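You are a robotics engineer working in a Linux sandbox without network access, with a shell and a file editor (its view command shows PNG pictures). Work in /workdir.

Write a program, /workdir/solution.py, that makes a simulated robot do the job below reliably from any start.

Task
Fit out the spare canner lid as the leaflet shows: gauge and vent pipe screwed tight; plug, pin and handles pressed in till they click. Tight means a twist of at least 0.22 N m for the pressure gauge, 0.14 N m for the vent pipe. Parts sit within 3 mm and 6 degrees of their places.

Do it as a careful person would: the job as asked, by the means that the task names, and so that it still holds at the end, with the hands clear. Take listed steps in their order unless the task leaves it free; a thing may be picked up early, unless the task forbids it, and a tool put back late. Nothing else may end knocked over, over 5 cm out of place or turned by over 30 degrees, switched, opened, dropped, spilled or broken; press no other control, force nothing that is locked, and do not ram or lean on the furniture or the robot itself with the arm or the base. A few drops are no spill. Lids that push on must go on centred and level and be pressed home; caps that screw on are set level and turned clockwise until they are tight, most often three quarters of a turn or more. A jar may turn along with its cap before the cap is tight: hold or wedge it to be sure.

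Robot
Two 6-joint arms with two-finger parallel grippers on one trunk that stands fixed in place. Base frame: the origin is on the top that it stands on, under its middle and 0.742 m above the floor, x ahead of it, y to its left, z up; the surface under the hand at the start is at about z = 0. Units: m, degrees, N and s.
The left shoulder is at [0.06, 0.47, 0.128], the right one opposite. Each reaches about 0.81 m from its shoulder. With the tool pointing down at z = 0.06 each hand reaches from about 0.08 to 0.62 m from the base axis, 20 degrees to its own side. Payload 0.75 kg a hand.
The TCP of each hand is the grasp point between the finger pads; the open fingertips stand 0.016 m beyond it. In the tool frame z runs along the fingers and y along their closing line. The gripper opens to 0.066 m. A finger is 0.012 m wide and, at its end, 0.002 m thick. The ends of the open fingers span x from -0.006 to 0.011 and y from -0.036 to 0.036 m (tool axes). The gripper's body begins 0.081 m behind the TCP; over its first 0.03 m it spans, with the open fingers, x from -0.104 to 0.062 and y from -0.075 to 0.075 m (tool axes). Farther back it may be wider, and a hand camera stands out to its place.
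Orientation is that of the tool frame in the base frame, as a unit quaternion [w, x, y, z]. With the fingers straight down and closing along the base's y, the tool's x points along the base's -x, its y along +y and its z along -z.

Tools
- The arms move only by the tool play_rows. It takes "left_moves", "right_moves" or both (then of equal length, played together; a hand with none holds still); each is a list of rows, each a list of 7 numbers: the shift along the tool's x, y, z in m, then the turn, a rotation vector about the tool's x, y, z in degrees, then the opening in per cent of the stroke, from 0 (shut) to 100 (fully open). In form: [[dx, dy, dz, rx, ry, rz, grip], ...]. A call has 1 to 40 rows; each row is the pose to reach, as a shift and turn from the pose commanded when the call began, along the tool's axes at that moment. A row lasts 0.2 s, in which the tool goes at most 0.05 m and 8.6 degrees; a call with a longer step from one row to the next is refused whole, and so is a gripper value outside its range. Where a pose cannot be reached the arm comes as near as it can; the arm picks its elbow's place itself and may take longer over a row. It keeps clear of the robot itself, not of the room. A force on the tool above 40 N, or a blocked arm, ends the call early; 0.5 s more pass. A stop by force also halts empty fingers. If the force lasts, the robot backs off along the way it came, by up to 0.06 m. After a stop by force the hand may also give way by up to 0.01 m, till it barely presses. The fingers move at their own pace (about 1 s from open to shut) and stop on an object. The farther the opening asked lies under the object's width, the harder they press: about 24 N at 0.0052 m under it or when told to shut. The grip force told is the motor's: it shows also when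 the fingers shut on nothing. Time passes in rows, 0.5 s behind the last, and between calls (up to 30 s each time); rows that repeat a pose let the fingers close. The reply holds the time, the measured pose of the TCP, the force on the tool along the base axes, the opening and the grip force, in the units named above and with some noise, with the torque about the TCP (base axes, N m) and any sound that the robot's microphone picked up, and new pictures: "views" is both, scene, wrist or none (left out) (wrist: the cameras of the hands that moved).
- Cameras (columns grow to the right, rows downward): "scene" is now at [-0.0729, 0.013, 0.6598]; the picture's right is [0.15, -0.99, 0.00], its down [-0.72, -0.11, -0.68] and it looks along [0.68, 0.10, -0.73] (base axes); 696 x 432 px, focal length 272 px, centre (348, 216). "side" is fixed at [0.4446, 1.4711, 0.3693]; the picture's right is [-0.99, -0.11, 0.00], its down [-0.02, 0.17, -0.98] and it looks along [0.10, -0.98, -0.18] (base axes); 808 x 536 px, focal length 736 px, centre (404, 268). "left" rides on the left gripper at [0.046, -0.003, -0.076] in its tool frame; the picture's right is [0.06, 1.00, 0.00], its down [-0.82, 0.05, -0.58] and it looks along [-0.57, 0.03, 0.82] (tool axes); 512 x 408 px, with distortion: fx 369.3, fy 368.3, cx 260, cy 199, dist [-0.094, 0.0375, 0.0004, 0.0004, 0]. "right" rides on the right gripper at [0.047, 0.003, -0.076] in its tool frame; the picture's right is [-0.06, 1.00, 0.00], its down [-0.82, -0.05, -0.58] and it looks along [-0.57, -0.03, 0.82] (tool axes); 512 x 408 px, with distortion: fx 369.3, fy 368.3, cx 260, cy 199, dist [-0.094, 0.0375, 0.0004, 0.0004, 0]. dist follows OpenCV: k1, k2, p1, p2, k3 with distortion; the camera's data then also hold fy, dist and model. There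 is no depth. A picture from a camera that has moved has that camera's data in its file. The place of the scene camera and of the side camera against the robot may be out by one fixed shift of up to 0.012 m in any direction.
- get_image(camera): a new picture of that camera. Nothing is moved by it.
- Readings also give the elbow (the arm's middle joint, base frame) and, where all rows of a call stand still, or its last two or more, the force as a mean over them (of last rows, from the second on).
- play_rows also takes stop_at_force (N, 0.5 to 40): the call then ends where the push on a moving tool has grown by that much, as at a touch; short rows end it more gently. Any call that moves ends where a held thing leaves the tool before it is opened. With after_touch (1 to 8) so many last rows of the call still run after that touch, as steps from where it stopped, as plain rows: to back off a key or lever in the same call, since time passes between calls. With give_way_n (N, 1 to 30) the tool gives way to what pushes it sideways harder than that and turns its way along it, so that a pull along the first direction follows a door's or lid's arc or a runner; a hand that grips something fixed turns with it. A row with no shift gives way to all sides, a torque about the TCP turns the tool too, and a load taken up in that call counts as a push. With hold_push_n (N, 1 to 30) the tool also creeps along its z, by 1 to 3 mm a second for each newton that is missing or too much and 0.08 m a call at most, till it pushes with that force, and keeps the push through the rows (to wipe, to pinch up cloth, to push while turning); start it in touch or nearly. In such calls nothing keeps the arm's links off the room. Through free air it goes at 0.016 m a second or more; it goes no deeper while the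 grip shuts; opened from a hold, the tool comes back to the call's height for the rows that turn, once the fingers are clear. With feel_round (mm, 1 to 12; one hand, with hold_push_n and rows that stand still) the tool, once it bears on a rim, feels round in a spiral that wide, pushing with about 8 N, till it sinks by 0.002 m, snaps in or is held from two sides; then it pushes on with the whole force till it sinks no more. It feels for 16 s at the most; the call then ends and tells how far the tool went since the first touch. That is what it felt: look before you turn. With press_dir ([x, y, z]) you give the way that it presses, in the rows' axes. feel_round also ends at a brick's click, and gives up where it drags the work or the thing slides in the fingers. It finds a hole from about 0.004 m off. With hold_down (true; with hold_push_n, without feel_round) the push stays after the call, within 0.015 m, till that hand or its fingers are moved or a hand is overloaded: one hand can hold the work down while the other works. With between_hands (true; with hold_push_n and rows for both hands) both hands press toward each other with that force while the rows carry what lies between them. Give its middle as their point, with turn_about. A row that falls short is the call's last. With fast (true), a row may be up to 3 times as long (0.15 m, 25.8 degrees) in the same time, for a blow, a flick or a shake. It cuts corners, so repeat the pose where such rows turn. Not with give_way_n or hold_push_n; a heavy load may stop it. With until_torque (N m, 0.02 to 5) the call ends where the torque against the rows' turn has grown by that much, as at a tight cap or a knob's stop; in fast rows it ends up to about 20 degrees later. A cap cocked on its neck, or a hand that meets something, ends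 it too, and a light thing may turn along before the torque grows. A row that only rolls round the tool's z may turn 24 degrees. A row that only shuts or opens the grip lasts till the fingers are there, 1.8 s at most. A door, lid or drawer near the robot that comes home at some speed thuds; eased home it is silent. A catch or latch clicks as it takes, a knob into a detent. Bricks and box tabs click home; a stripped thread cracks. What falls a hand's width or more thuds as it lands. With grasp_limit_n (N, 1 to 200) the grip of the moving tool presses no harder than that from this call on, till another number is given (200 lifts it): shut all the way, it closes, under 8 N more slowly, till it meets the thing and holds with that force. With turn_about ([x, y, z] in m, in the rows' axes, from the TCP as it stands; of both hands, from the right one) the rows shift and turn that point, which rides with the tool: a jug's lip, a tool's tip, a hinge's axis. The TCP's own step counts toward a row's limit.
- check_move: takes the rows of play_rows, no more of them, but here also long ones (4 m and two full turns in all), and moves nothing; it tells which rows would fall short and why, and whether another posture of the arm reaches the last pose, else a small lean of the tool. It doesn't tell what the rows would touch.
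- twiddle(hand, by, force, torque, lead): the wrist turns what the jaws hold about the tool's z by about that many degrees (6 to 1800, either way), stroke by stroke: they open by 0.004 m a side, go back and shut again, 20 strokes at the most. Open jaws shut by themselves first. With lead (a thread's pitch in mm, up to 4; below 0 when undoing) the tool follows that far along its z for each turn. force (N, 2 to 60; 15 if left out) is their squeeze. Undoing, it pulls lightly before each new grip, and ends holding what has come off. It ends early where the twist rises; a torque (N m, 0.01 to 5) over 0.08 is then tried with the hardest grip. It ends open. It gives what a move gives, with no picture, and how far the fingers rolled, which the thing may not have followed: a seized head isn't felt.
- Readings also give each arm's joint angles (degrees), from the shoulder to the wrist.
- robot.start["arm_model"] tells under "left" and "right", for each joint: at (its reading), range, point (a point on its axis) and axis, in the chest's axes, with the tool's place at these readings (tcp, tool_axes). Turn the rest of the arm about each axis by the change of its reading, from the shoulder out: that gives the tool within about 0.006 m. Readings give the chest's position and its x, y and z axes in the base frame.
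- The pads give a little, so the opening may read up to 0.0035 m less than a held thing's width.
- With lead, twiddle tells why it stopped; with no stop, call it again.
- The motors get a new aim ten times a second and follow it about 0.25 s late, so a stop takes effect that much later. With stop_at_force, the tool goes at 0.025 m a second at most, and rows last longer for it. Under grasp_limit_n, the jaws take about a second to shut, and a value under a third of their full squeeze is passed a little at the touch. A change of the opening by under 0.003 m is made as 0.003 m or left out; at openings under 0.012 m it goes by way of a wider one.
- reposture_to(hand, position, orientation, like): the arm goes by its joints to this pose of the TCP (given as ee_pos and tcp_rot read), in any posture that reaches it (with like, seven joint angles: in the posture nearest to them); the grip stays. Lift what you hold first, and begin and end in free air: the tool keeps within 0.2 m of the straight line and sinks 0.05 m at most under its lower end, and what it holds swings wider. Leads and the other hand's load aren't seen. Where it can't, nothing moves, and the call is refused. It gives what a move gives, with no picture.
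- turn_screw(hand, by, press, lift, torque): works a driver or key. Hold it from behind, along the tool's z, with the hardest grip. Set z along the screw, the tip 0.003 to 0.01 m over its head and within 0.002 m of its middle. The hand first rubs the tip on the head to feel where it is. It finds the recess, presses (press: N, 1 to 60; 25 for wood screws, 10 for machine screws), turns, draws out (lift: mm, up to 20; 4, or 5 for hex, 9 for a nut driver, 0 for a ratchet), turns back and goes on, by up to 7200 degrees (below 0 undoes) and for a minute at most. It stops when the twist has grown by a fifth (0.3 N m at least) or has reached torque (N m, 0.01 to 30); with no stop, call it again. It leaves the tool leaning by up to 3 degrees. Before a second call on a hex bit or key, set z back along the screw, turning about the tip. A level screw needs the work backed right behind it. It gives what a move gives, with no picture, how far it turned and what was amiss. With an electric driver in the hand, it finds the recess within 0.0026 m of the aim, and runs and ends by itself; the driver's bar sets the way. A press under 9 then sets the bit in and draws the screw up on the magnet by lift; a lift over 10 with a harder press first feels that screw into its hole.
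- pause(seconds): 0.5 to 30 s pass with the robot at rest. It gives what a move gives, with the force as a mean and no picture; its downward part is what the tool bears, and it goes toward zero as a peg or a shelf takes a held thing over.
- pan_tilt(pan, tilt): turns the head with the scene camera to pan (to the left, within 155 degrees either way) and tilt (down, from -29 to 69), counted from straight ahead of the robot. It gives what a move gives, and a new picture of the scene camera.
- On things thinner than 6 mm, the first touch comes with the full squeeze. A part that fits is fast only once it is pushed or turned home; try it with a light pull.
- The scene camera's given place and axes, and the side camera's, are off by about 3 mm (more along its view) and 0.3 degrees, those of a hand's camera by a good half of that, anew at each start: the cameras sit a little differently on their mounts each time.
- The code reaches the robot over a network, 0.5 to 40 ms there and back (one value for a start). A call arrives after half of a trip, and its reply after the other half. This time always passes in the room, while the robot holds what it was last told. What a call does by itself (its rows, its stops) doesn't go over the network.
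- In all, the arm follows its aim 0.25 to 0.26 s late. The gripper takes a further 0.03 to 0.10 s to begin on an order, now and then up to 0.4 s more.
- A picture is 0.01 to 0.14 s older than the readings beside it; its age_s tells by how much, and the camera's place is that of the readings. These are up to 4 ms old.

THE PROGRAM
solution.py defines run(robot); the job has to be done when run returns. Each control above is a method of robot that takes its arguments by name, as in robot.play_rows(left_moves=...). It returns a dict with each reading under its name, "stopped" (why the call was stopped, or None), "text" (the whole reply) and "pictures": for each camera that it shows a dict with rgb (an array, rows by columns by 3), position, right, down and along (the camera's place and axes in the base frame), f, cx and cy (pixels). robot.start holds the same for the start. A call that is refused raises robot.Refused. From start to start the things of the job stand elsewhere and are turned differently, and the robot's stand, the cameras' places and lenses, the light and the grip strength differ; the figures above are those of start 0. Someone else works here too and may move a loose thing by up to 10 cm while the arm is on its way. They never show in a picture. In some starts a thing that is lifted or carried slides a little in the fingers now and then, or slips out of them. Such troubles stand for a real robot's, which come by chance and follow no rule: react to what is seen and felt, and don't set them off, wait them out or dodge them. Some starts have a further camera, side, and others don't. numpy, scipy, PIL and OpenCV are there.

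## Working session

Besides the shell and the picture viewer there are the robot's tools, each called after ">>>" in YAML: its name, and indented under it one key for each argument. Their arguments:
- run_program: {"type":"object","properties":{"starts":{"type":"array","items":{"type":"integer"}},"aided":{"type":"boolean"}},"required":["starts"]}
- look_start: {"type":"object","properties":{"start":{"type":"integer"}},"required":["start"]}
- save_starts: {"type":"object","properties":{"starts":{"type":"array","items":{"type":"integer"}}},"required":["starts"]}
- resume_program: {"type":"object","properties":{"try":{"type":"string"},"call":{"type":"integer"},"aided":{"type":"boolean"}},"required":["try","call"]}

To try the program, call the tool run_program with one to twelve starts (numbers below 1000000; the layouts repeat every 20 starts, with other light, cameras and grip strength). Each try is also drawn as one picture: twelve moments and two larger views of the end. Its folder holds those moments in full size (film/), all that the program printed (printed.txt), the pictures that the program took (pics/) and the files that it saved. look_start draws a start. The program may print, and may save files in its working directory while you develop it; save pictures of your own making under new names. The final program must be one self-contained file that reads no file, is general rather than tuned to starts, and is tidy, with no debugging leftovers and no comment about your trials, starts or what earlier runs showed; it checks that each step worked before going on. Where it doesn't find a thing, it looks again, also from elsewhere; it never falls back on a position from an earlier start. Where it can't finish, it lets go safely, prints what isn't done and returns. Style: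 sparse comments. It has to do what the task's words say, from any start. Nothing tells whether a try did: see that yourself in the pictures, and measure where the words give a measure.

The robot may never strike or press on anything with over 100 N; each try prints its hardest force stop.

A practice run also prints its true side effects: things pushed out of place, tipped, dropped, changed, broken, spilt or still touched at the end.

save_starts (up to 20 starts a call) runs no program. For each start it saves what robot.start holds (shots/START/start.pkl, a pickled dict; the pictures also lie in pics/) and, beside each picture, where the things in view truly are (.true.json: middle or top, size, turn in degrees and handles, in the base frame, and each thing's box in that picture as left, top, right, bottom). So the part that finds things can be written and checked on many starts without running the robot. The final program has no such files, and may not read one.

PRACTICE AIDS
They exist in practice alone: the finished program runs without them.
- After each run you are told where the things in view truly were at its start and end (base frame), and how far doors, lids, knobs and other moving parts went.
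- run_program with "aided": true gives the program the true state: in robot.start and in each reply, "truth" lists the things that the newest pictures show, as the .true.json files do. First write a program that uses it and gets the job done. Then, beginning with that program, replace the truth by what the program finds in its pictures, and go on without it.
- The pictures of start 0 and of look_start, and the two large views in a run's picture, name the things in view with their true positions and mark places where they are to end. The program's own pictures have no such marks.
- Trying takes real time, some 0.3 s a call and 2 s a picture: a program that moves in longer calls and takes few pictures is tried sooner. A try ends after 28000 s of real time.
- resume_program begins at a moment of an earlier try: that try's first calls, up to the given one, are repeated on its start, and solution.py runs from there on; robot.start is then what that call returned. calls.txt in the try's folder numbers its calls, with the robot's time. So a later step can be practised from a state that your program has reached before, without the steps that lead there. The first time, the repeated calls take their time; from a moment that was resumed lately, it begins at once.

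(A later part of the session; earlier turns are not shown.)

```bash
cd /workdir; cat src/c_vision.py; cat dev/off.py; cat dev/v4.py dev/p2.py dev/tr.py
```

```text
# ---------------------------------------------------------------- pictures

FINGER = np.array([[-22.9, 6.0, -44.4], [-1.1, -0.1, 15.2], [8.9, 0.15, 16.4], [16.9, 21.3, -27.1]]) * MM


class View:
    """One picture of a hand's camera; its pose follows the arm's current calibration."""

    def __init__(self, arm, picture):
        self.arm, self.q, self.gap, self.rgb = arm, arm.q.copy(), arm.gap, picture['rgb']
        self.focal = np.array([picture['f'], picture.get('fy', picture['f'])])
        self.centre = np.array([picture['cx'], picture['cy']])
        self.dist = picture.get('dist', np.zeros(5))
        self.size = np.array(self.rgb.shape[1::-1])
        self.smooth = cv2.GaussianBlur(self.rgb.astype(np.float32), (0, 0), 0.7)
        self.mean = cv2.GaussianBlur(self.smooth, (0, 0), 2.5) + 14
        self.free = self.past_fingers()
        self.maps = {}

    @property
    def T(self):
        return self.arm.camera(self.q)

    def project(self, points):
        k1, k2, p1, p2, _ = self.dist
        n = points[..., :2] / np.maximum(points[..., 2:], MM)
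        x, y, r2 = n[..., :1], n[..., 1:], (n * n).sum(-1, keepdims=True)
        skew = np.concatenate([2 * p1 * x * y + p2 * (r2 + 2 * x * x),
                               2 * p2 * x * y + p1 * (r2 + 2 * y * y)], -1)
        return (n * (1 + k1 * r2 + k2 * r2 * r2) + skew) * self.focal + self.centre

    def pixels(self, points):
        return self.project(apply(inv(self.T), points))

    def lookup(self, table, uv):
        u, v = np.moveaxis(np.clip(np.rint(uv), 0, self.size - 1).astype(int), -1, 0)
        return table[..., v, u]

    def finger(self, sign, mount):
        """Corners of a finger's outline in the camera's frame."""
        return apply(inv(mount), (FINGER + Y * self.gap / 2) * [1, sign, 1])

    def past_fingers(self):
        mask = np.ones(self.rgb.shape[:2], np.uint8)
        for sign in (1, -1):
            corners = self.finger(sign, self.arm.mount)
            edge = np.vstack([np.linspace(a, b, 12) for a, b in zip(corners, corners[1:])])
            edge = self.project(edge[np.abs(edge[:, 0] / edge[:, 2]) < 0.85])
            far = self.centre[0] + sign * 600
            hull = np.vstack([[(far, 900), (edge[0, 0], 900)], edge, [(far, edge[-1, 1] - 25)]])
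            cv2.fillPoly(mask, [np.rint(hull).astype(np.int32)], 0)
        mask[0] = mask[-1] = mask[:, 0] = mask[:, -1] = 0
        return cv2.erode(mask, np.ones((7, 7), np.uint8)) > 0

    def profile(self, image, uv, normals, steps):
        grid = uv[:, None] + normals[:, None] * steps[:, None]
        return cv2.remap(image, grid.astype(np.float32), None, cv2.INTER_LINEAR, borderMode=cv2.BORDER_REPLICATE)

    def mount_from_fingers(self):
        """How the camera sits against the fingers: normal equations for a twist of its mount."""
        def marks(x):
            points, tangents = [], []
            for sign in (1, -1):
                corners = self.finger(sign, twist(x) @ self.arm.nominal_mount)
                for a, b, n in zip(corners, corners[1:], (24, 7, 24)):
                    points.append(np.linspace(a, b, n)[1:-1])
                    tangents.append(np.tile((b - a) * sign, (n - 2, 1)))
            points, tangents = np.vstack(points), np.vstack(tangents)
            uv = self.project(points)
            return uv, unit(self.project(points + tangents * 1e-3) - uv)[:, ::-1] * [1, -1]

        x = np.zeros(6)
        for reach in (30, 20, 10, 5, 3, 3):
            (uv, normals), s = marks(x), np.arange(-reach, reach + 0.1, 0.5)
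            rise = np.maximum(np.diff(self.profile(self.smooth.mean(2), uv, normals, s)), 0)
            s = s[1:] - 0.25
            share = rise ** 2 * (np.abs(s - s[rise.argmax(1), None]) < 1.6)
            offset = (share * s).sum(1) / (share.sum(1) + 1e-9)
            weight = (rise.max(1) > 5) & (uv > 4).all(1) & (uv < self.size - 5).all(1)
            weight = weight / (1 + (offset / (0.3 * reach)) ** 2)
            J = np.array([((marks(x + step)[0] - uv) * normals).sum(1) for step in np.eye(6) * 1e-5]).T / 1e-5
            info = J.T @ (J * weight[:, None])
            pull = J.T @ (weight * offset) + info @ x
            x = np.linalg.solve(info + spread(2, 0.3), pull)
        return info, pull

    def sample(self, shape, T, spacing, others=()):
        """Edge points of a shape at T with their pixels, image normals and silhouette flags."""
        M = inv(self.T) @ T
        eye = inv(M)[:3, 3]
        points, tangents, outer = outline(shape, eye, spacing * norm(eye) / self.focal[0])
        uv = self.project(apply(M, points))
        along = unit(self.project(apply(M, points + tangents * 1e-4)) - uv)
        seen = self.lookup(self.free, uv) & ~covered(others, apply(T, points), self.T[:3, 3])
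        return points, uv, along[:, ::-1] * [1, -1], outer, seen

    @staticmethod
    def contrast(change, mean):
        """Colour change against the local colour; a change of hue counts more than one of shade."""
        size = norm(mean, axis=-1, keepdims=True)
        shade = (change * mean).sum(-1, keepdims=True) / size ** 2 * mean
        return (shade + 2.5 * (change - shade)) / size

    def nearest_edges(self, uv, normals, reach):
        """Offset to the likeliest edge along each normal, and how clear that edge is."""
        s = np.arange(-reach - 1, reach + 1.01, 0.5)
        along = normals[:, ::-1] * [1, -1]
        colours = sum(self.profile(self.smooth, uv + k * along, normals, s) for k in (-1.5, 0, 1.5)) / 3
        change, s = colours[:, 2:] - colours[:, :-2], s[1:-1]
        size = norm(change, axis=2)
        e = norm(self.contrast(change, self.profile(self.mean, uv, normals, s)), axis=2)
        peak = (size[:, 1:-1] >= size[:, :-2]) & (size[:, 1:-1] > size[:, 2:])
        liking = peak * (e / (e + 0.06) * np.exp(-(s / reach) ** 2))[:, 1:-1]
        i, k = np.arange(len(uv)), liking.argmax(1) + 1
        a, b, c = size[i, k - 1], size[i, k], size[i, k + 1]
        offset = s[k] + 0.5 * np.clip(0.5 * (a - c) / np.minimum(a - 2 * b + c, -1e-9), -0.5, 0.5)
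        return offset, peak[i, k - 1] * e[i, k] ** 2 / (e[i, k] ** 2 + 0.04 ** 2)

    def responses(self, slack, faint=0.025):
        """For eight directions: how much of an edge facing that way lies within slack pixels."""
        if slack not in self.maps:
            image = cv2.GaussianBlur(self.smooth, (0, 0), 0.7)
            gx, gy = (self.contrast(cv2.Sobel(image, -1, *d) / 8, self.mean) for d in ((1, 0), (0, 1)))
            xx, yy, xy = (gx * gx).sum(2), (gy * gy).sum(2), (gx * gy).sum(2)
            kernel = cv2.getStructuringElement(cv2.MORPH_ELLIPSE, (2 * slack + 1,) * 2)
            maps = []
            for a in np.arange(8) * np.pi / 8:
                e = (np.cos(a) ** 2 * xx + np.sin(2 * a) * xy + np.sin(a) ** 2 * yy).astype(np.float32)
                e = self.free * e / (e + 6 * (xx + yy - e) + faint ** 2)
                maps.append(cv2.GaussianBlur(cv2.dilate(e, kernel), (0, 0), 0.3 + 0.6 * slack))
            self.maps[slack] = np.where(self.free, maps, 0.25).astype(np.float32)
        return self.maps[slack]

    def shows(self, points):
        local = apply(inv(self.T), points)
        return self.lookup(self.free, self.project(local)) & (norm(local[..., :2], axis=-1) < local[..., 2])

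    def silhouette(self, solids):
        mask = np.zeros(self.free.shape, np.uint8)
        for solid in solids:
            local = apply(inv(self.T), hull([solid], 0.02))
            local = local[norm(local[:, :2], axis=1) < 1.3 * local[:, 2]]
            if len(local) > 2:
                cv2.fillConvexPoly(mask, cv2.convexHull(np.rint(self.project(local)).astype(np.int32)), 1)
        return cv2.dilate(mask, np.ones((7, 7), np.uint8)) > 0

    def painted(self, kind):
        """Where the picture has the colour of this kind of part."""
        r, g, b = self.smooth.transpose(2, 0, 1)
        total = r + g + b + 30
        return self.free & kind.paint((r - g) / total, (g - b) / total, total / np.median(total[self.free]))

    def score(self, uv, normals, slack):
        bins = np.rint(np.arctan2(normals[:, 1], normals[:, 0]) * 8 / np.pi).astype(int) % 8
        u, v = np.moveaxis(np.clip(np.rint(uv), 0, self.size - 1).astype(int), -1, 0)
        return self.responses(slack)[bins, v, u]


class Fit:
    """The pose of a shape that best matches the edges in some views, starting from a guess."""

    def __init__(self, shape, T, views, prior, reaches=(6, 4, 3, 2, 2), others=(), slop=0.0, spacing=3):
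        guess, drift = T, np.zeros((len(views), 2))
        for reach in reaches:
            self.info, pull, found = np.zeros((6, 6)), np.zeros(6), []
            marks = []
            for view, d in zip(views, drift):
                points, uv, normals, outer, seen = view.sample(shape, T, spacing, others)
                if seen.sum() < 8:
                    found.append(None)
                    continue
                points, uv, normals, outer = points[seen], uv[seen], normals[seen], outer[seen]
                offset, clear = view.nearest_edges(uv + d, normals, reach)
                weight = np.where(outer, 1, 0.6)
                marks.append((weight * clear * np.exp(-(offset / 1.2) ** 2), weight))
                weight = weight * clear / (1 + (offset / (0.35 * reach)) ** 2)
                M = inv(view.T) @ T
                J = np.array([((view.project(apply(M @ twist(step), points)) - uv) * normals).sum(1)
                              for step in np.eye(6) * 1e-5]).T / 1e-5
                J = np.c_[J, normals]
                H, g = J.T @ (J * weight[:, None]), J.T @ (weight * (offset + normals @ d))
                K = np.linalg.inv(H[6:, 6:] + np.eye(2) / (slop + 1e-3) ** 2)
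                self.info += H[:6, :6] - H[:6, 6:] @ K @ H[6:, :6]
                pull += g[:6] - H[:6, 6:] @ K @ g[6:]
                found.append((K, H[6:, :6], g[6:]))
            x = np.linalg.solve(self.info + prior, pull + prior @ untwist(inv(T) @ guess))
            T = T @ twist(x)
            for k, terms in enumerate(found):
                if terms:
                    drift[k] = terms[0] @ (terms[2] - terms[1] @ x)
        self.T = T
        self.count = sum(len(w) for _, w in marks)
        self.quality = sum(m.sum() for m, _ in marks) / (sum(w.sum() for _, w in marks) + 5)


def peaks(scores, places, apart, count):
    """Indices of the best scores whose places lie apart from each other."""
    scores, best = scores.astype(float), []
    while len(best) < count and np.isfinite(scores.max()):
        best.append(scores.argmax())
        scores[(np.abs(places - places[best[-1]]) < apart).all(1)] = -np.inf
    return best


def locate(shape, view, reach, turn, others=()):
    """Fit a shape that stands within reach (m) and turn (degrees) of where the view expects it."""
    points, _, normals, _, seen = view.sample(shape, np.eye(4), 8, others)
    if reach < 0.05:
        points, normals = points[seen], normals[seen]
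    step = 4.5 * norm(view.T[:3, 3]) / view.focal[0]
    across = np.arange(-(reach // step), reach // step + 1) * step
    offsets = np.array(list(itertools.product(across, across, [0])))
    back = inv(view.T)
    guesses, scores = [], []
    for yaw, rise in itertools.product(np.arange(-turn, turn + 0.1, 3), (-0.01, 0, 0.01)):
        T = shift(Z * rise) @ spin(Z, yaw)
        uv = view.project(apply(back, apply(T, points) + offsets[:, None]))
        scores.append(view.score(uv, normals, 3).mean(1))
        guesses.append(np.c_[offsets + Z * rise, np.zeros((len(offsets), 2)), np.full(len(offsets), rad(yaw))])
    scores, guesses = np.concatenate(scores), np.vstack(guesses)
    fits = [Fit(shape, twist(guesses[k]), [view], spread(10, 4), (10, 8, 6, 4, 3, 2, 2), others, spacing=4)
            for k in peaks(scores, guesses, [1.5 * step, 1.5 * step, 1, 1, 1, 0.07], 4)]
    return max(fits, key=lambda fit: fit.quality)


def search(kind, views, centre, known, keep=6):
    """Likely poses of a part that rests on the table or the known solids, its middle near a point."""
    reach = [0.012 + 0.4 * kind.radius] * 2 + [0.018]
    pixel = min(norm(view.T[:3, 3] - centre) / view.focal[0] for view in views)
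    slack = int(np.clip(0.06 * kind.radius / pixel, 2, 6))
    across = [np.arange(-(r // step), r // step + 1) * step for r, step in zip(reach, [1.5 * slack * pixel] * 3)]
    places = centre + np.stack(np.meshgrid(*across, indexing='ij'), -1).reshape(-1, 3)
    poses = np.array([pose(R, centre - R @ kind.middle) for R in kind.turns])
    low = np.array([(kind.hull @ T[2, :3]).min() + T[2, 3] - centre[2] for T in poses])
    afloat = np.min([places[:, 2]] + [solid.distance(places) for solid in known], 0) + low[:, None]
    scores = -1.0 * (places[:, 2] + low[:, None] < -5 * MM) - 30 * np.maximum(afloat - 4 * MM, 0)
    for view in views:
        cells, index = np.unique(np.rint((view.pixels(places) - view.pixels(centre)) / slack), axis=0,
                                 return_inverse=True)
        for T, score in zip(poses, scores):
            _, uv, normals, outer, _ = view.sample(kind.shape, T, 2.5 * slack)
            weight = np.where(outer, 1, 0.6)
            score += (view.score(uv + slack * cells[:, None], normals, slack) @ weight / (weight.sum() + 5))[index.ravel()]
        best = np.argsort(-scores.max(1))[:max(40, len(poses) // 2)]
        poses, scores = poses[best], scores[best]
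    return [shift(places[score.argmax()] - centre) @ T for T, score in zip(poses[:keep], scores)]




def blobs(kind, views, known, spots, count):
    """The spots where something of this size and colour shows that the known solids don't explain."""
    total, weight = np.zeros((2, len(spots)))
    for view in views:
        def blurred(image):
            small = cv2.resize(image.astype(np.float32), None, fx=0.25, fy=0.25, interpolation=cv2.INTER_AREA)
            return cv2.resize(cv2.GaussianBlur(small, (0, 0), 190 * kind.radius), tuple(view.size))

        unknown, uv = ~view.silhouette(known), view.pixels(spots)
        edges = np.array([blurred(e ** 2 * unknown * view.free) for e in view.responses(0, 0.06)])
        corners = np.sqrt(edges[:4] * edges[4:]).mean(0) * blurred(view.painted(kind) & unknown)
        trust = view.shows(spots) * view.lookup(blurred(view.free), uv) ** 2
        total += trust * view.lookup(corners, uv)
        weight += trust
    return [spots[k] for k in peaks(total / (weight + 0.3), spots, max(0.025, kind.radius), count) if total[k] > 0]


def merit(kind, fit, views, known):
    """How well a fitted part agrees with the edges and colours, and with what it has to rest on."""
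    inside = apply(fit.T, kind.middle + 0.8 * (kind.hull - kind.middle))
    share = np.concatenate([view.lookup(view.painted(kind), view.pixels(inside))[view.shows(inside)] for view in views])
    colour = min(1, 0.4 + 2 * share.sum() / (len(share) + 1))
    support = 1 / (1 + (clearance(apply(fit.T, kind.hull), 0, known) / 0.012) ** 4)
    return fit.quality * colour * support * (0.85 if kind is HANDLE and fit.T[2, 2] < -0.5 else 1)




def dial_side(T, views):
    """Positive if the gauge's printed dial lies on the side of its own y, negative if on the other."""
    u, v = np.mgrid[-24:25, -24:25] * MM
    evidence = 0
    for view, side in itertools.product(views, (1, -1)):
        face = apply(T, np.stack([u, np.full(u.shape, side * 11.2 * MM), v + 50 * MM], -1))
        square_on = side * T[:3, 1] @ unit(view.T[:3, 3] - face[24, 24])
        inside = (np.hypot(u, v) < 21 * MM) & view.shows(face)
        if 0.3 < square_on < 0.9 and inside.sum() > 400:
            grey = view.lookup(view.smooth.mean(2), view.pixels(face))
            ink = (cv2.morphologyEx(grey, cv2.MORPH_CLOSE, np.ones((5, 5))) - grey > 0.17 * grey + 12)[inside].mean()
            say('dial', side, square_on, ink, np.median(grey[inside]))  #D
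            evidence += side * square_on * np.clip(ink / 0.05 - 1, -1, 1)
    return evidence
import sys,pickle,glob,time; sys.path.insert(0,'/workdir/dev')
from core import *
np.set_printoptions(suppress=True,linewidth=220,precision=4)
class Fake:
    Refused=KeyError
    def __init__(s,start): s.start=start
def _may(a,q):
    P=apply(frames(q)[-1],hand_points(.04)[0]); return disc(100,-140,-55).distance(P).min()>.015
Arm.may_go=_may
def load(run):
    d=pickle.load(open(f'/workdir/runs/{run}/log.pkl','rb')); arms={s:Arm(Fake(d['start']),s) for s in ('left','right')}
    for s,a in arms.items(): a.adopt(d['errors'][s])
    return d,arms
def view(e,arms):
    a=arms[e['side']]; a.q=e['q']; a.gap=e['gap']; return View(a,e['pic'])
def show(x): return (np.array(x)*[1e3,1e3,1e3,57.3,57.3,57.3]).round(1)
def overlay(v,items,sc=2,crop=None,flip=True,sp=3):
    im=cv2.resize(v.rgb[...,::-1],None,fx=sc,fy=sc,interpolation=cv2.INTER_CUBIC)
    for k,(shape,T) in enumerate(items):
        _,uv,_,_,seen=v.sample(shape,T,sp)
        for u in uv[seen]: cv2.circle(im,tuple(((u+.5)*sc*8-4).round().astype(int)),5,[(0,255,0),(255,0,255),(255,255,0),(0,0,255)][k%4],-1,cv2.LINE_AA,3)
    if crop is not None:
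        (u,w),h=crop; h=int(h*sc); u=int(np.clip(u,0,511)*sc); w=int(np.clip(w,0,407)*sc); im=cv2.copyMakeBorder(im,h,h,h,h,0)[w:w+2*h,u:u+2*h]
    return im[::-1,::-1].copy() if flip else im
def sheet(ims,cols,out='/workdir/view/a.png'):
    h=max(i.shape[0] for i in ims); w=max(i.shape[1] for i in ims); rows=(len(ims)+cols-1)//cols
    M=np.zeros((rows*h,cols*w,3),np.uint8)
    for k,i in enumerate(ims): M[k//cols*h:k//cols*h+i.shape[0],k%cols*w:k%cols*w+i.shape[1]]=i
    cv2.imwrite(out,M)
def label(im,t): cv2.putText(im,t,(3,12),0,0.42,(0,255,0),1); return im
def state(run,name):
    d=pickle.load(open(f'/workdir/runs/{run}/log.pkl','rb')); job=thaw(Fake(d['start']),run,name); return d,job
def worst(pl,q,gap,load=np.zeros((0,3))):
    pts,mg=hand_points(gap); pts=np.vstack([pts,load]); mg=np.r_[mg,np.zeros(len(load))]; P=apply(pl.arm.tool(q),pts); L=limb_points(pl.arm,q)
    a=min(((s.distance(P)-mg).min(),k,(s.distance(P)-mg).argmin()) for k,s in enumerate(pl.scene)); b=min(((s.distance(L)-.045).min(),k) for k,s in enumerate(pl.scene))
    return 'hand %.1f pt %s solid %s %s | limb %.1f %s'%(a[0]*1e3,fmt(pts[a[2]]*1e3),fmt(pl.scene[a[1]].T[:3,3]*1e3),fmt(pl.scene[a[1]].half*1e3),b[0]*1e3,fmt(pl.scene[b[1]].T[:3,3]*1e3))
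from off import *
d,arms=load(sys.argv[1]); tags=sys.argv[2].split(','); sc=float(sys.argv[3]); cols=int(sys.argv[4]); h=int(sys.argv[5]) if len(sys.argv)>5 else 0
K={k.name:k for k in (WASHER,RING,VENT,WEIGHT,PLUG,PIN,HANDLE,GAUGE)}
ims=[]
for k,e in enumerate(d['log']):
    if 'pic' in e and (e['tag'] in tags or str(k) in tags or tags==['all']):
        arms[e['side']].adopt(e['errors']); v=view(e,arms); items=[]; crop=None
        if 'T' in e and 'kind' in e:
            items=[(K[e['kind']].shape,e['T'])]
            if h: crop=(v.pixels(apply(e['T'],K[e['kind']].middle)),h)
        elif 'point' in e and h: crop=(v.pixels(e['point']),h)
        elif h: crop=((256,204),h)
        ims.append(label(overlay(v,items,sc,crop,sp=5),'%d %s %s %.1f'%(k,e['tag'],e['side'],e['gap']*1e3)))
sheet(ims,cols); print([(k,e['tag']) for k,e in enumerate(d['log']) if 'pic' in e])
from off import *
import core
from d2 import runs
OUT={**pickle.load(open('/tmp/close0.pkl','rb')),**pickle.load(open('/tmp/close1.pkl','rb'))}
def setup(n,k):
    run=[r for r in runs if int(r[9:])==n][0]
    d,arms=load(run); job=Job(Fake(d['start'])); job.arms=arms
    for a in arms.values(): a.q=a.parking
    for i,p in enumerate(job.parts):
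        if (run,i) in OUT:
            p.T=OUT[run,i][0]
            if p.kind is HANDLE and p.T[2,2]<-.5: p.T=p.T@shift(2*p.kind.middle)@spin(X,180)
            p.T=tidy(p.kind,p.T)
        else: p.T=shift(p.holder[0]-p.kind.middle)
        if i<k: p.T=job.seat(p)@spin(Z,-90*(p.kind is GAUGE)); p.done=p.placed=True
    p=job.parts[k]; seats=[shift(Z*p.kind.drop)@job.seat(p)@spin(Z,y) for y in range(0,360,180 if p.kind is HANDLE else 15)]
    return d,job,p,arms[p.side],seats
if __name__=='__main__':
  for n,k in ((32,7),(22,7)):
    d,job,p,a,seats=setup(n,k); g,places=Planner(job,a,p).plan(seats); pl=Planner(job,a,p); c,place=pl.best_place(places,g)
    a.q=a.joints(shift(Z*.035)@p.T@g.T); a.gap=g.width; goal=a.joints(shift(Z*(p.kind.entry+.02))@place@g.T); load_=apply(inv(g.T),p.kind.hull[::3])
    print(deg(a.q),deg(goal),pl.route(goal,load_) is not None)
    for qq in np.linspace(a.q,goal,6): print(worst(pl,qq,a.gap,load_))
  for n,k in ((25,2),(27,2),(33,1),(39,1),(35,9),(21,9)):
    d,job,p,a,seats=setup(n,k); pl=Planner(job,a,p); picks=pl.picks(p.T); print(n,p.kind.name,fmt(p.T),'base',fmt(a.base),len(picks))
    ok=[(g.key,round(c,1)) for c,g in picks if pl.pick_cost(p.T,g)<9]; print(' ok',len(ok),ok[:12])
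    rs=sorted(((pl.room([p.T@g.T],g.opening),i) for i,(c,g) in enumerate(picks)),reverse=True)[:4]
    for r,i in rs: print('  ',picks[i][1].key,worst(pl,a.joints(p.T@picks[i][1].T),picks[i][1].opening))
from off import *
d=pickle.load(open(f'/workdir/runs/{sys.argv[1]}/log.pkl','rb')); last={}
for e in d['trace']:
    p=last.get(e['side'],e); last[e['side']]=e
    if int(sys.argv[2])<=e['call']<=int(sys.argv[3]):
        f=lambda v,k=2:' '.join('%6.*f'%(k,x) for x in v)
        print(e['call'],e['side'][0],'n%2d'%e['n'],'daim',f(deg(e['a1']-e['a0'])),'|dq',f(deg(e['q']-p['q'])),'|lead',f(deg(e['a1']-e['q']+sag(e['q']))),'|p',f(e['tool'][:3,3]*1e3,1),'F',f(e['F'],1),'%.1f'%(e['gap']*1e3),' '.join(e['o']))
```

```bash
cd /workdir; ls runs | tail -14; for s in 66; do grep -n -E "MARK|TROUBLE|plan|examine|sight|GAVE| at | pre |grip|held" runs/039_start$s/log.txt | sed -n '/before 7/,/before 8/p' | cut -c1-200 | head -60; done
```

```text
038_start64
038_start74
039_start39
039_start60
039_start63
039_start64
039_start65
039_start66
039_start68
039_start71
039_start73
039_start74
039_start75
039_start78
211:955|1791|1240 MARK before 7
212:962|1812|1255 examine pin 3 (0.83) (50.82 -231.06 20.08) true-est (0.18 1.06 -1.08) tilt 90/89.8 yaw -115.0
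213:1179|1979|1255 plan pin 7.32 (0, -120, 2.5, 0) set down [-92.6 -200.0 19.0 0.0 90.0 0.0]
214:1183|1990|1333 pre 0.82 98 0.85 [0.0 -0.1 -0.0 0.5 0.0 -0.0] [-0.0 -0.0 -0.0 0.3 0.2 -0.0]
215:1192|2005|1343 at [-0.5 -0.4 -3.8 -0.8 -0.7 0.2]
216:1192|2005|1343 TROUBLE pin something is in the way
217:1201|2029|1360 examine pin 3 (0.83) (50.90 -231.07 20.20) true-est (0.10 1.07 -1.20) tilt 90/89.8 yaw -115.0
218:1439|2217|1360 plan pin 7.60 (0, -120, 2.5, 0) set down [-92.6 -200.0 19.0 0.0 90.0 0.0]
219:1442|2226|1443 pre 0.83 97 0.84 [-0.4 -0.3 0.4 -0.1 -0.0 0.0] [-0.2 -0.1 0.1 -0.0 0.2 -0.0]
220:1450|2241|1452 at [-0.9 -0.5 -3.7 -0.5 -0.2 0.3]
221:1450|2241|1452 TROUBLE pin something is in the way
222:1459|2260|1469 examine pin 3 (0.86) (50.87 -231.10 20.24) true-est (0.13 1.10 -1.24) tilt 90/89.4 yaw -115.0
223:1697|2394|1469 plan pin 7.72 (0, -130, 4, 0) set down [-92.6 -200.0 19.0 0.0 90.0 0.0]
224:1700|2404|1544 pre 0.82 102 0.86 [0.2 -0.0 0.0 0.0 -0.2 0.0] [0.2 -0.0 -0.0 -0.0 -0.2 -0.0]
225:1711|2422|1556 at [-1.4 -0.9 -4.7 -0.9 -0.3 0.2]
226:1711|2422|1556 TROUBLE pin something is in the way
227:1720|2443|1573 examine pin 3 (0.85) (50.56 -231.07 20.17) true-est (0.44 1.07 -1.17) tilt 90/89.8 yaw -115.0
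228:1958|2576|1573 plan pin 7.77 (0, -130, 2.5, 0) set down [-92.6 -200.0 19.0 0.0 90.0 0.0]
229:1961|2586|1651 pre 0.83 99 0.86 [0.2 -0.1 -0.1 -0.1 -0.2 -0.0] [0.1 -0.1 -0.0 -0.1 -0.1 -0.0]
230:1970|2601|1661 at [-0.6 -0.4 -3.0 -0.7 -0.2 -0.1]
231:1970|2601|1661 TROUBLE pin something is in the way
232:1979|2622|1678 examine pin 3 (0.84) (50.54 -231.07 20.15) true-est (0.46 1.07 -1.15) tilt 90/89.4 yaw -115.0
233:2217|2741|1678 plan pin 7.90 (0, -120, 2.5, 0) set down [-92.6 -200.0 19.0 0.0 90.0 0.0]
234:2220|2750|1752 pre 0.80 98 0.84 [-0.4 -0.1 0.4 -0.1 0.3 0.0] [-0.2 -0.0 0.2 -0.0 0.2 -0.0]
235:2231|2765|1764 at [0.0 -0.4 -3.6 -0.4 0.2 0.2]
236:2231|2765|1764 TROUBLE pin something is in the way
237:2240|2783|1781 examine pin 3 (0.85) (50.45 -230.99 20.32) true-est (0.55 0.99 -1.32) tilt 90/89.5 yaw -115.0
238:2478|2911|1781 plan pin 8.11 (0, -130, 2.5, 0) set down [-92.6 -200.0 19.0 0.0 90.0 0.0]
239:2481|2920|1857 pre 0.83 100 0.86 [0.3 -0.2 0.1 -0.3 -0.3 -0.0] [0.3 -0.1 0.0 -0.2 -0.3 -0.0]
240:2490|2934|1867 at [-0.8 -1.3 -2.8 -0.4 -0.0 0.1]
241:2490|2934|1867 TROUBLE pin something is in the way
242:2499|2952|1884 examine pin 3 (0.85) (50.32 -231.16 20.19) true-est (0.68 1.16 -1.19) tilt 90/89.6 yaw -115.0
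243:2737|3075|1884 plan pin 8.20 (0, -120, 2.5, 0) set down [-92.6 -200.0 19.0 0.0 90.0 0.0]
244:2738|3077|1952 GAVE UP 7 dev time limit
245:2739|3081|1958 MARK before 8
```

```bash
cd /workdir; for s in 74; do grep -v -E "  to |settled|stroke|step" runs/039_start$s/log.txt | sed -n '/before 3/,/before 6/p' | cut -c1-200 | head -120; done
```

```text
1036|1286|823 MARK before 3
1045|1306|841 examine weight 3 (0.28) (-132.30 343.36 29.76) true-est (74.30 52.64 -14.76) tilt 101/52.1 yaw 0.0
1053|1326|863 examine weight 3 (0.72) (-58.79 396.11 15.57) true-est (0.79 -0.11 -0.57) tilt 101/101.2 yaw 0.0
1106|1343|863 plan weight inf None direct
1106|1343|863 TROUBLE weight no way to grasp it
1119|1361|883 examine weight 3 (0.75) (-58.97 396.36 15.19) true-est (0.97 -0.36 -0.19) tilt 101/101.2 yaw 0.0
1167|1384|883 plan weight inf None direct
1167|1384|883 TROUBLE weight no way to grasp it
1180|1409|911 examine weight 3 (0.74) (-58.74 396.24 15.50) true-est (0.74 -0.24 -0.50) tilt 101/101.1 yaw 0.0
1945|1604|911 plan weight 6.42 (0, 105, 2.5, 0) set down [107.7 288.7 33.2 -52.3 90.6 43.1]
1948|1610|968 pre 0.78 376 0.76 [0.3 0.1 -0.1 -0.2 -0.1 -0.0] [0.3 -0.1 -0.2 -0.1 -0.1 -0.0]
1951|1613|972 at [-0.4 0.1 -0.0 -0.0 -0.0 -0.1]
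1952|1615|973 grip [-0.2 0.2 0.1 0.1 0.1 -0.2] 24.70 26.00 33.20
1955|1620|977 held 0.70 384 [-0.1 -0.0 -0.4 0.4 0.1 -0.0] 24.70 true-est (0.49 0.15 -1.28) tilt 102/101.4 yaw 0.0
1957|1634|986 held 0.62 384 [-0.0 -0.0 0.0 0.4 -0.0 -0.0] 24.70 true-est (0.70 -0.38 -1.50) tilt 101/101.3 yaw -166.0
1979|1684|1020 examine weight 3 (0.66) (-87.14 166.60 27.57) true-est (0.14 0.40 -0.57) tilt 101/101.3 yaw -157.0
1979|1687|1020 plan weight 3.26 (0, 75, 9, 0) direct
1982|1699|1034 pre 0.64 433 0.65 [3.5 -0.2 -0.7 0.1 -2.2 0.0] [1.0 -0.1 -0.1 0.0 -0.1 -0.0]
1985|1702|1038 at [-0.3 -0.2 -0.8 -0.1 -0.2 0.0]
1986|1704|1039 grip [0.4 0.0 0.1 -0.1 -0.0 0.0] 23.90 26.00 32.90
1989|1710|1043 held 0.56 423 [12.3 0.1 2.2 -0.1 0.3 -0.0] 22.80 true-est (0.61 0.22 -1.69) tilt 102/102.0 yaw -158.0
1990|1721|1052   STOPPED stopped in row 32 (left hand): the held thing left the tool; the commanded pose is now the measured one
1990|1721|1052   SOUND heard thud
1990|1721|1052 TROUBLE weight stopped in row 32 (left hand): the held thing left the tool; the commanded pose is now the measured one
2007|1786|1099 sight ring (0.75) (24.65 235.95 22.75)
2007|1797|1099 sight ring (0.75 0.42 0.38) (25.07 321.24 23.38)
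2007|1814|1099 sight weight (0.40 0.40) (199.62 327.62 26.41)
2007|1820|1099 sight handle (0.82) (-147.19 281.75 22.82)
2013|1869|1145 examine weight 3 (0.28) (222.43 318.95 17.60) true-est (-529.43 -278.95 -2.60) tilt 103/111.3 yaw 175.0
2019|1892|1164 examine weight 3 (0.27) (202.22 343.61 35.18) true-est (-509.22 -303.61 -20.18) tilt 103/27.0 yaw 175.0
2037|1957|1222 sight ring (0.79) (24.79 235.44 23.45)
2037|1960|1222 sight ring (0.78) (24.44 320.73 23.47)
2037|1973|1222 sight weight (0.50 0.48 0.46) (160.62 349.19 10.77)
2037|1978|1222 sight handle (0.86) (-147.36 287.51 30.80)
2043|2017|1256 examine weight 3 (0.24) (181.24 331.98 28.03) true-est (-488.24 -291.98 -13.03) tilt 102/73.5 yaw 174.0
2050|2042|1275 examine weight 3 (0.32) (-144.99 267.36 29.03) true-est (-162.01 -227.36 -14.03) tilt 102/65.2 yaw 174.0
2057|2076|1295 examine weight 3 (0.32) (-147.64 297.55 28.82) true-est (-159.36 -257.55 -13.82) tilt 102/74.0 yaw 174.0
2076|2150|1366 sight plug (0.86) (148.33 -257.26 22.59)
2076|2154|1366 sight pin (0.72) (178.87 -238.95 7.58)
2076|2177|1366 sight weight (0.40) (-129.18 -270.24 20.40)
2076|2216|1366 sight handle (0.87 0.83 0.82) (-126.57 -241.71 20.49)
2083|2258|1408 examine weight 3 (0.25) (-121.84 -260.47 27.68) true-est (-185.16 300.47 -12.68) tilt 102/70.0 yaw 174.0
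2101|2314|1464 sight ring (0.78) (25.33 235.42 23.08)
2101|2316|1464 sight ring (0.75) (25.57 320.86 23.09)
2101|2331|1464 sight weight (0.39 0.39 0.38) (-146.95 263.55 31.40)
2101|2357|1464 sight handle (0.83 0.54 0.52) (-146.10 279.79 24.00)
2102|2385|1496 GAVE UP 3 dev time limit
2104|2395|1506 MARK before 6
```

```bash
cd /workdir; ls runs/039_start74; cat runs/039_start74/printed.txt | head -30; grep -H -E "held .*\[" runs/039_start*/log.txt | awk -F'[][]' '{split($2,a," "); if (a[1]^2+a[2]^2+a[3]^2>9 || a[4]^2+a[5]^2+a[6]^2>36) print $0}' | cut -c1-200; grep -H -E "STOPPED|thud" runs/039_start*/log.txt | grep -v torque | cut -c1-200
```

```text
calls.txt
film
film.png
log.pkl
log.txt
pics
printed.txt
solution.py
1106|1343|863 TROUBLE weight no way to grasp it
1167|1384|883 TROUBLE weight no way to grasp it
1990|1721|1052 TROUBLE weight stopped in row 32 (left hand): the held thing left the tool;
2102|2385|1496 GAVE UP 3 dev time limit
2933|3169|2079 NOT DONE [3, 4, 5]
runs/039_start64/log.txt:109|459|293 held 0.65 246 [4.4 -0.0 -2.7 -1.8 1.5 -0.4] 53.40 true-est (-1.16 0.61 0.37) tilt 4/2.1 yaw -83.0
runs/039_start64/log.txt:806|1588|1085 held 0.57 363 [-0.2 -0.1 -0.3 -0.8 17.3 0.1] 42.90 true-est (0.03 -0.17 -0.31) tilt 18/17.3 yaw -167.0
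runs/039_start65/log.txt:2530|3735|1989 held 0.78 64 [3.7 -0.0 -0.7 0.0 2.2 0.0] 13.60 true-est (1.12 0.04 -1.20) tilt 89/88.5 yaw 14.0
runs/039_start65/log.txt:2941|5159|2598 held 0.80 200 [3.5 0.4 -1.8 -0.1 -0.0 0.1] 29.80 true-est (-2.49 1.11 0.97) tilt 2/7.0 yaw -134.0
runs/039_start66/log.txt:466|607|319 held 0.66 339 [2.5 0.0 2.2 0.5 0.7 -1.1] 54.30 true-est (0.87 0.42 -0.43) tilt 100/99.5 yaw 50.0
runs/039_start74/log.txt:789|712|361 held 0.46 329 [-4.7 -0.1 -4.4 -1.0 -0.2 0.1] 53.60 true-est (2.52 -0.76 2.06) tilt 4/0.8 yaw -83.0
runs/039_start74/log.txt:1989|1710|1043 held 0.56 423 [12.3 0.1 2.2 -0.1 0.3 -0.0] 22.80 true-est (0.61 0.22 -1.69) tilt 102/102.0 yaw -158.0
runs/039_start78/log.txt:1459|1275|784 held 0.59 182 [-5.2 -0.3 1.1 0.2 3.3 0.0] 24.40 true-est (0.40 -1.63 -4.18) tilt 87/89.4 yaw -151.0
runs/039_start78/log.txt:2402|2442|1612 held 0.65 321 [2.4 0.1 2.3 -0.0 -2.6 1.0] 29.30 true-est (2.66 0.81 -0.81) tilt 12/10.8 yaw 118.0
runs/039_start78/log.txt:2459|2600|1756 held 0.87 194 [2.0 0.1 3.4 0.1 -2.0 -0.4] 29.00 true-est (-1.22 -0.25 2.50) tilt 17/16.4 yaw 77.0
runs/039_start63/log.txt:1189|1232|732   STOPPED stopped in row 3 (left hand): it sank and bears again, or is held from two sides; the commanded pose is now the measured one
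runs/039_start63/log.txt:1482|1928|1252   STOPPED stopped in row 3 (right hand): it sank and bears again, or is held from two sides; the commanded pose is now the measured one
runs/039_start65/log.txt:1421|1468|920   STOPPED stopped in row 3 (left hand): the held thing left the tool; the commanded pose is now the measured one
runs/039_start65/log.txt:1697|2062|1308   STOPPED stopped in row 24 (left hand): the held thing left the tool; the commanded pose is now the measured one
runs/039_start65/log.txt:1697|2062|1308   SOUND heard thud
runs/039_start66/log.txt:629|1100|682   STOPPED stopped in row 3 (left hand): it sank and bears again, or is held from two sides; the commanded pose is now the measured one
runs/039_start71/log.txt:304|546|296   STOPPED stopped in row 7 (right hand): the held thing left the tool; the commanded pose is now the measured one
runs/039_start71/log.txt:1210|1100|628   STOPPED stopped in row 18 (right hand): the held thing left the tool; the commanded pose is now the measured one
runs/039_start71/log.txt:1669|1639|1012   STOPPED stopped in row 3 (left hand): it sank and bears again, or is held from two sides; the commanded pose is now the measured one
runs/039_start71/log.txt:1928|2320|1449   SOUND heard thud, thud, thud
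runs/039_start71/log.txt:1929|2322|1452   SOUND heard thud
runs/039_start73/log.txt:985|1251|821   STOPPED stopped in row 3 (left hand): it sank and bears again, or is held from two sides; the commanded pose is now the measured one
runs/039_start73/log.txt:1539|2106|1468   STOPPED stopped in row 3 (right hand): it sank and bears again, or is held from two sides; the commanded pose is now the measured one
runs/039_start74/log.txt:807|751|387   STOPPED stopped in row 3 (right hand): it sank and bears again, or is held from two sides; the commanded pose is now the measured one
runs/039_start74/log.txt:1990|1721|1052   STOPPED stopped in row 32 (left hand): the held thing left the tool; the commanded pose is now the measured one
runs/039_start74/log.txt:1990|1721|1052   SOUND heard thud
runs/039_start74/log.txt:2916|3127|2038   STOPPED stopped in row 3 (right hand): it sank and bears again, or is held from two sides; the commanded pose is now the measured one
runs/039_start75/log.txt:1075|2027|1443   STOPPED stopped in row 3 (left hand): it sank and bears again, or is held from two sides; the commanded pose is now the measured one
runs/039_start78/log.txt:1469|1331|815   STOPPED stopped in row 3 (left hand): it sank and bears again, or is held from two sides; the commanded pose is now the measured one
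runs/039_start78/log.txt:1905|2159|1416   STOPPED stopped in row 3 (right hand): it sank and bears again, or is held from two sides; the commanded pose is now the measured one
```

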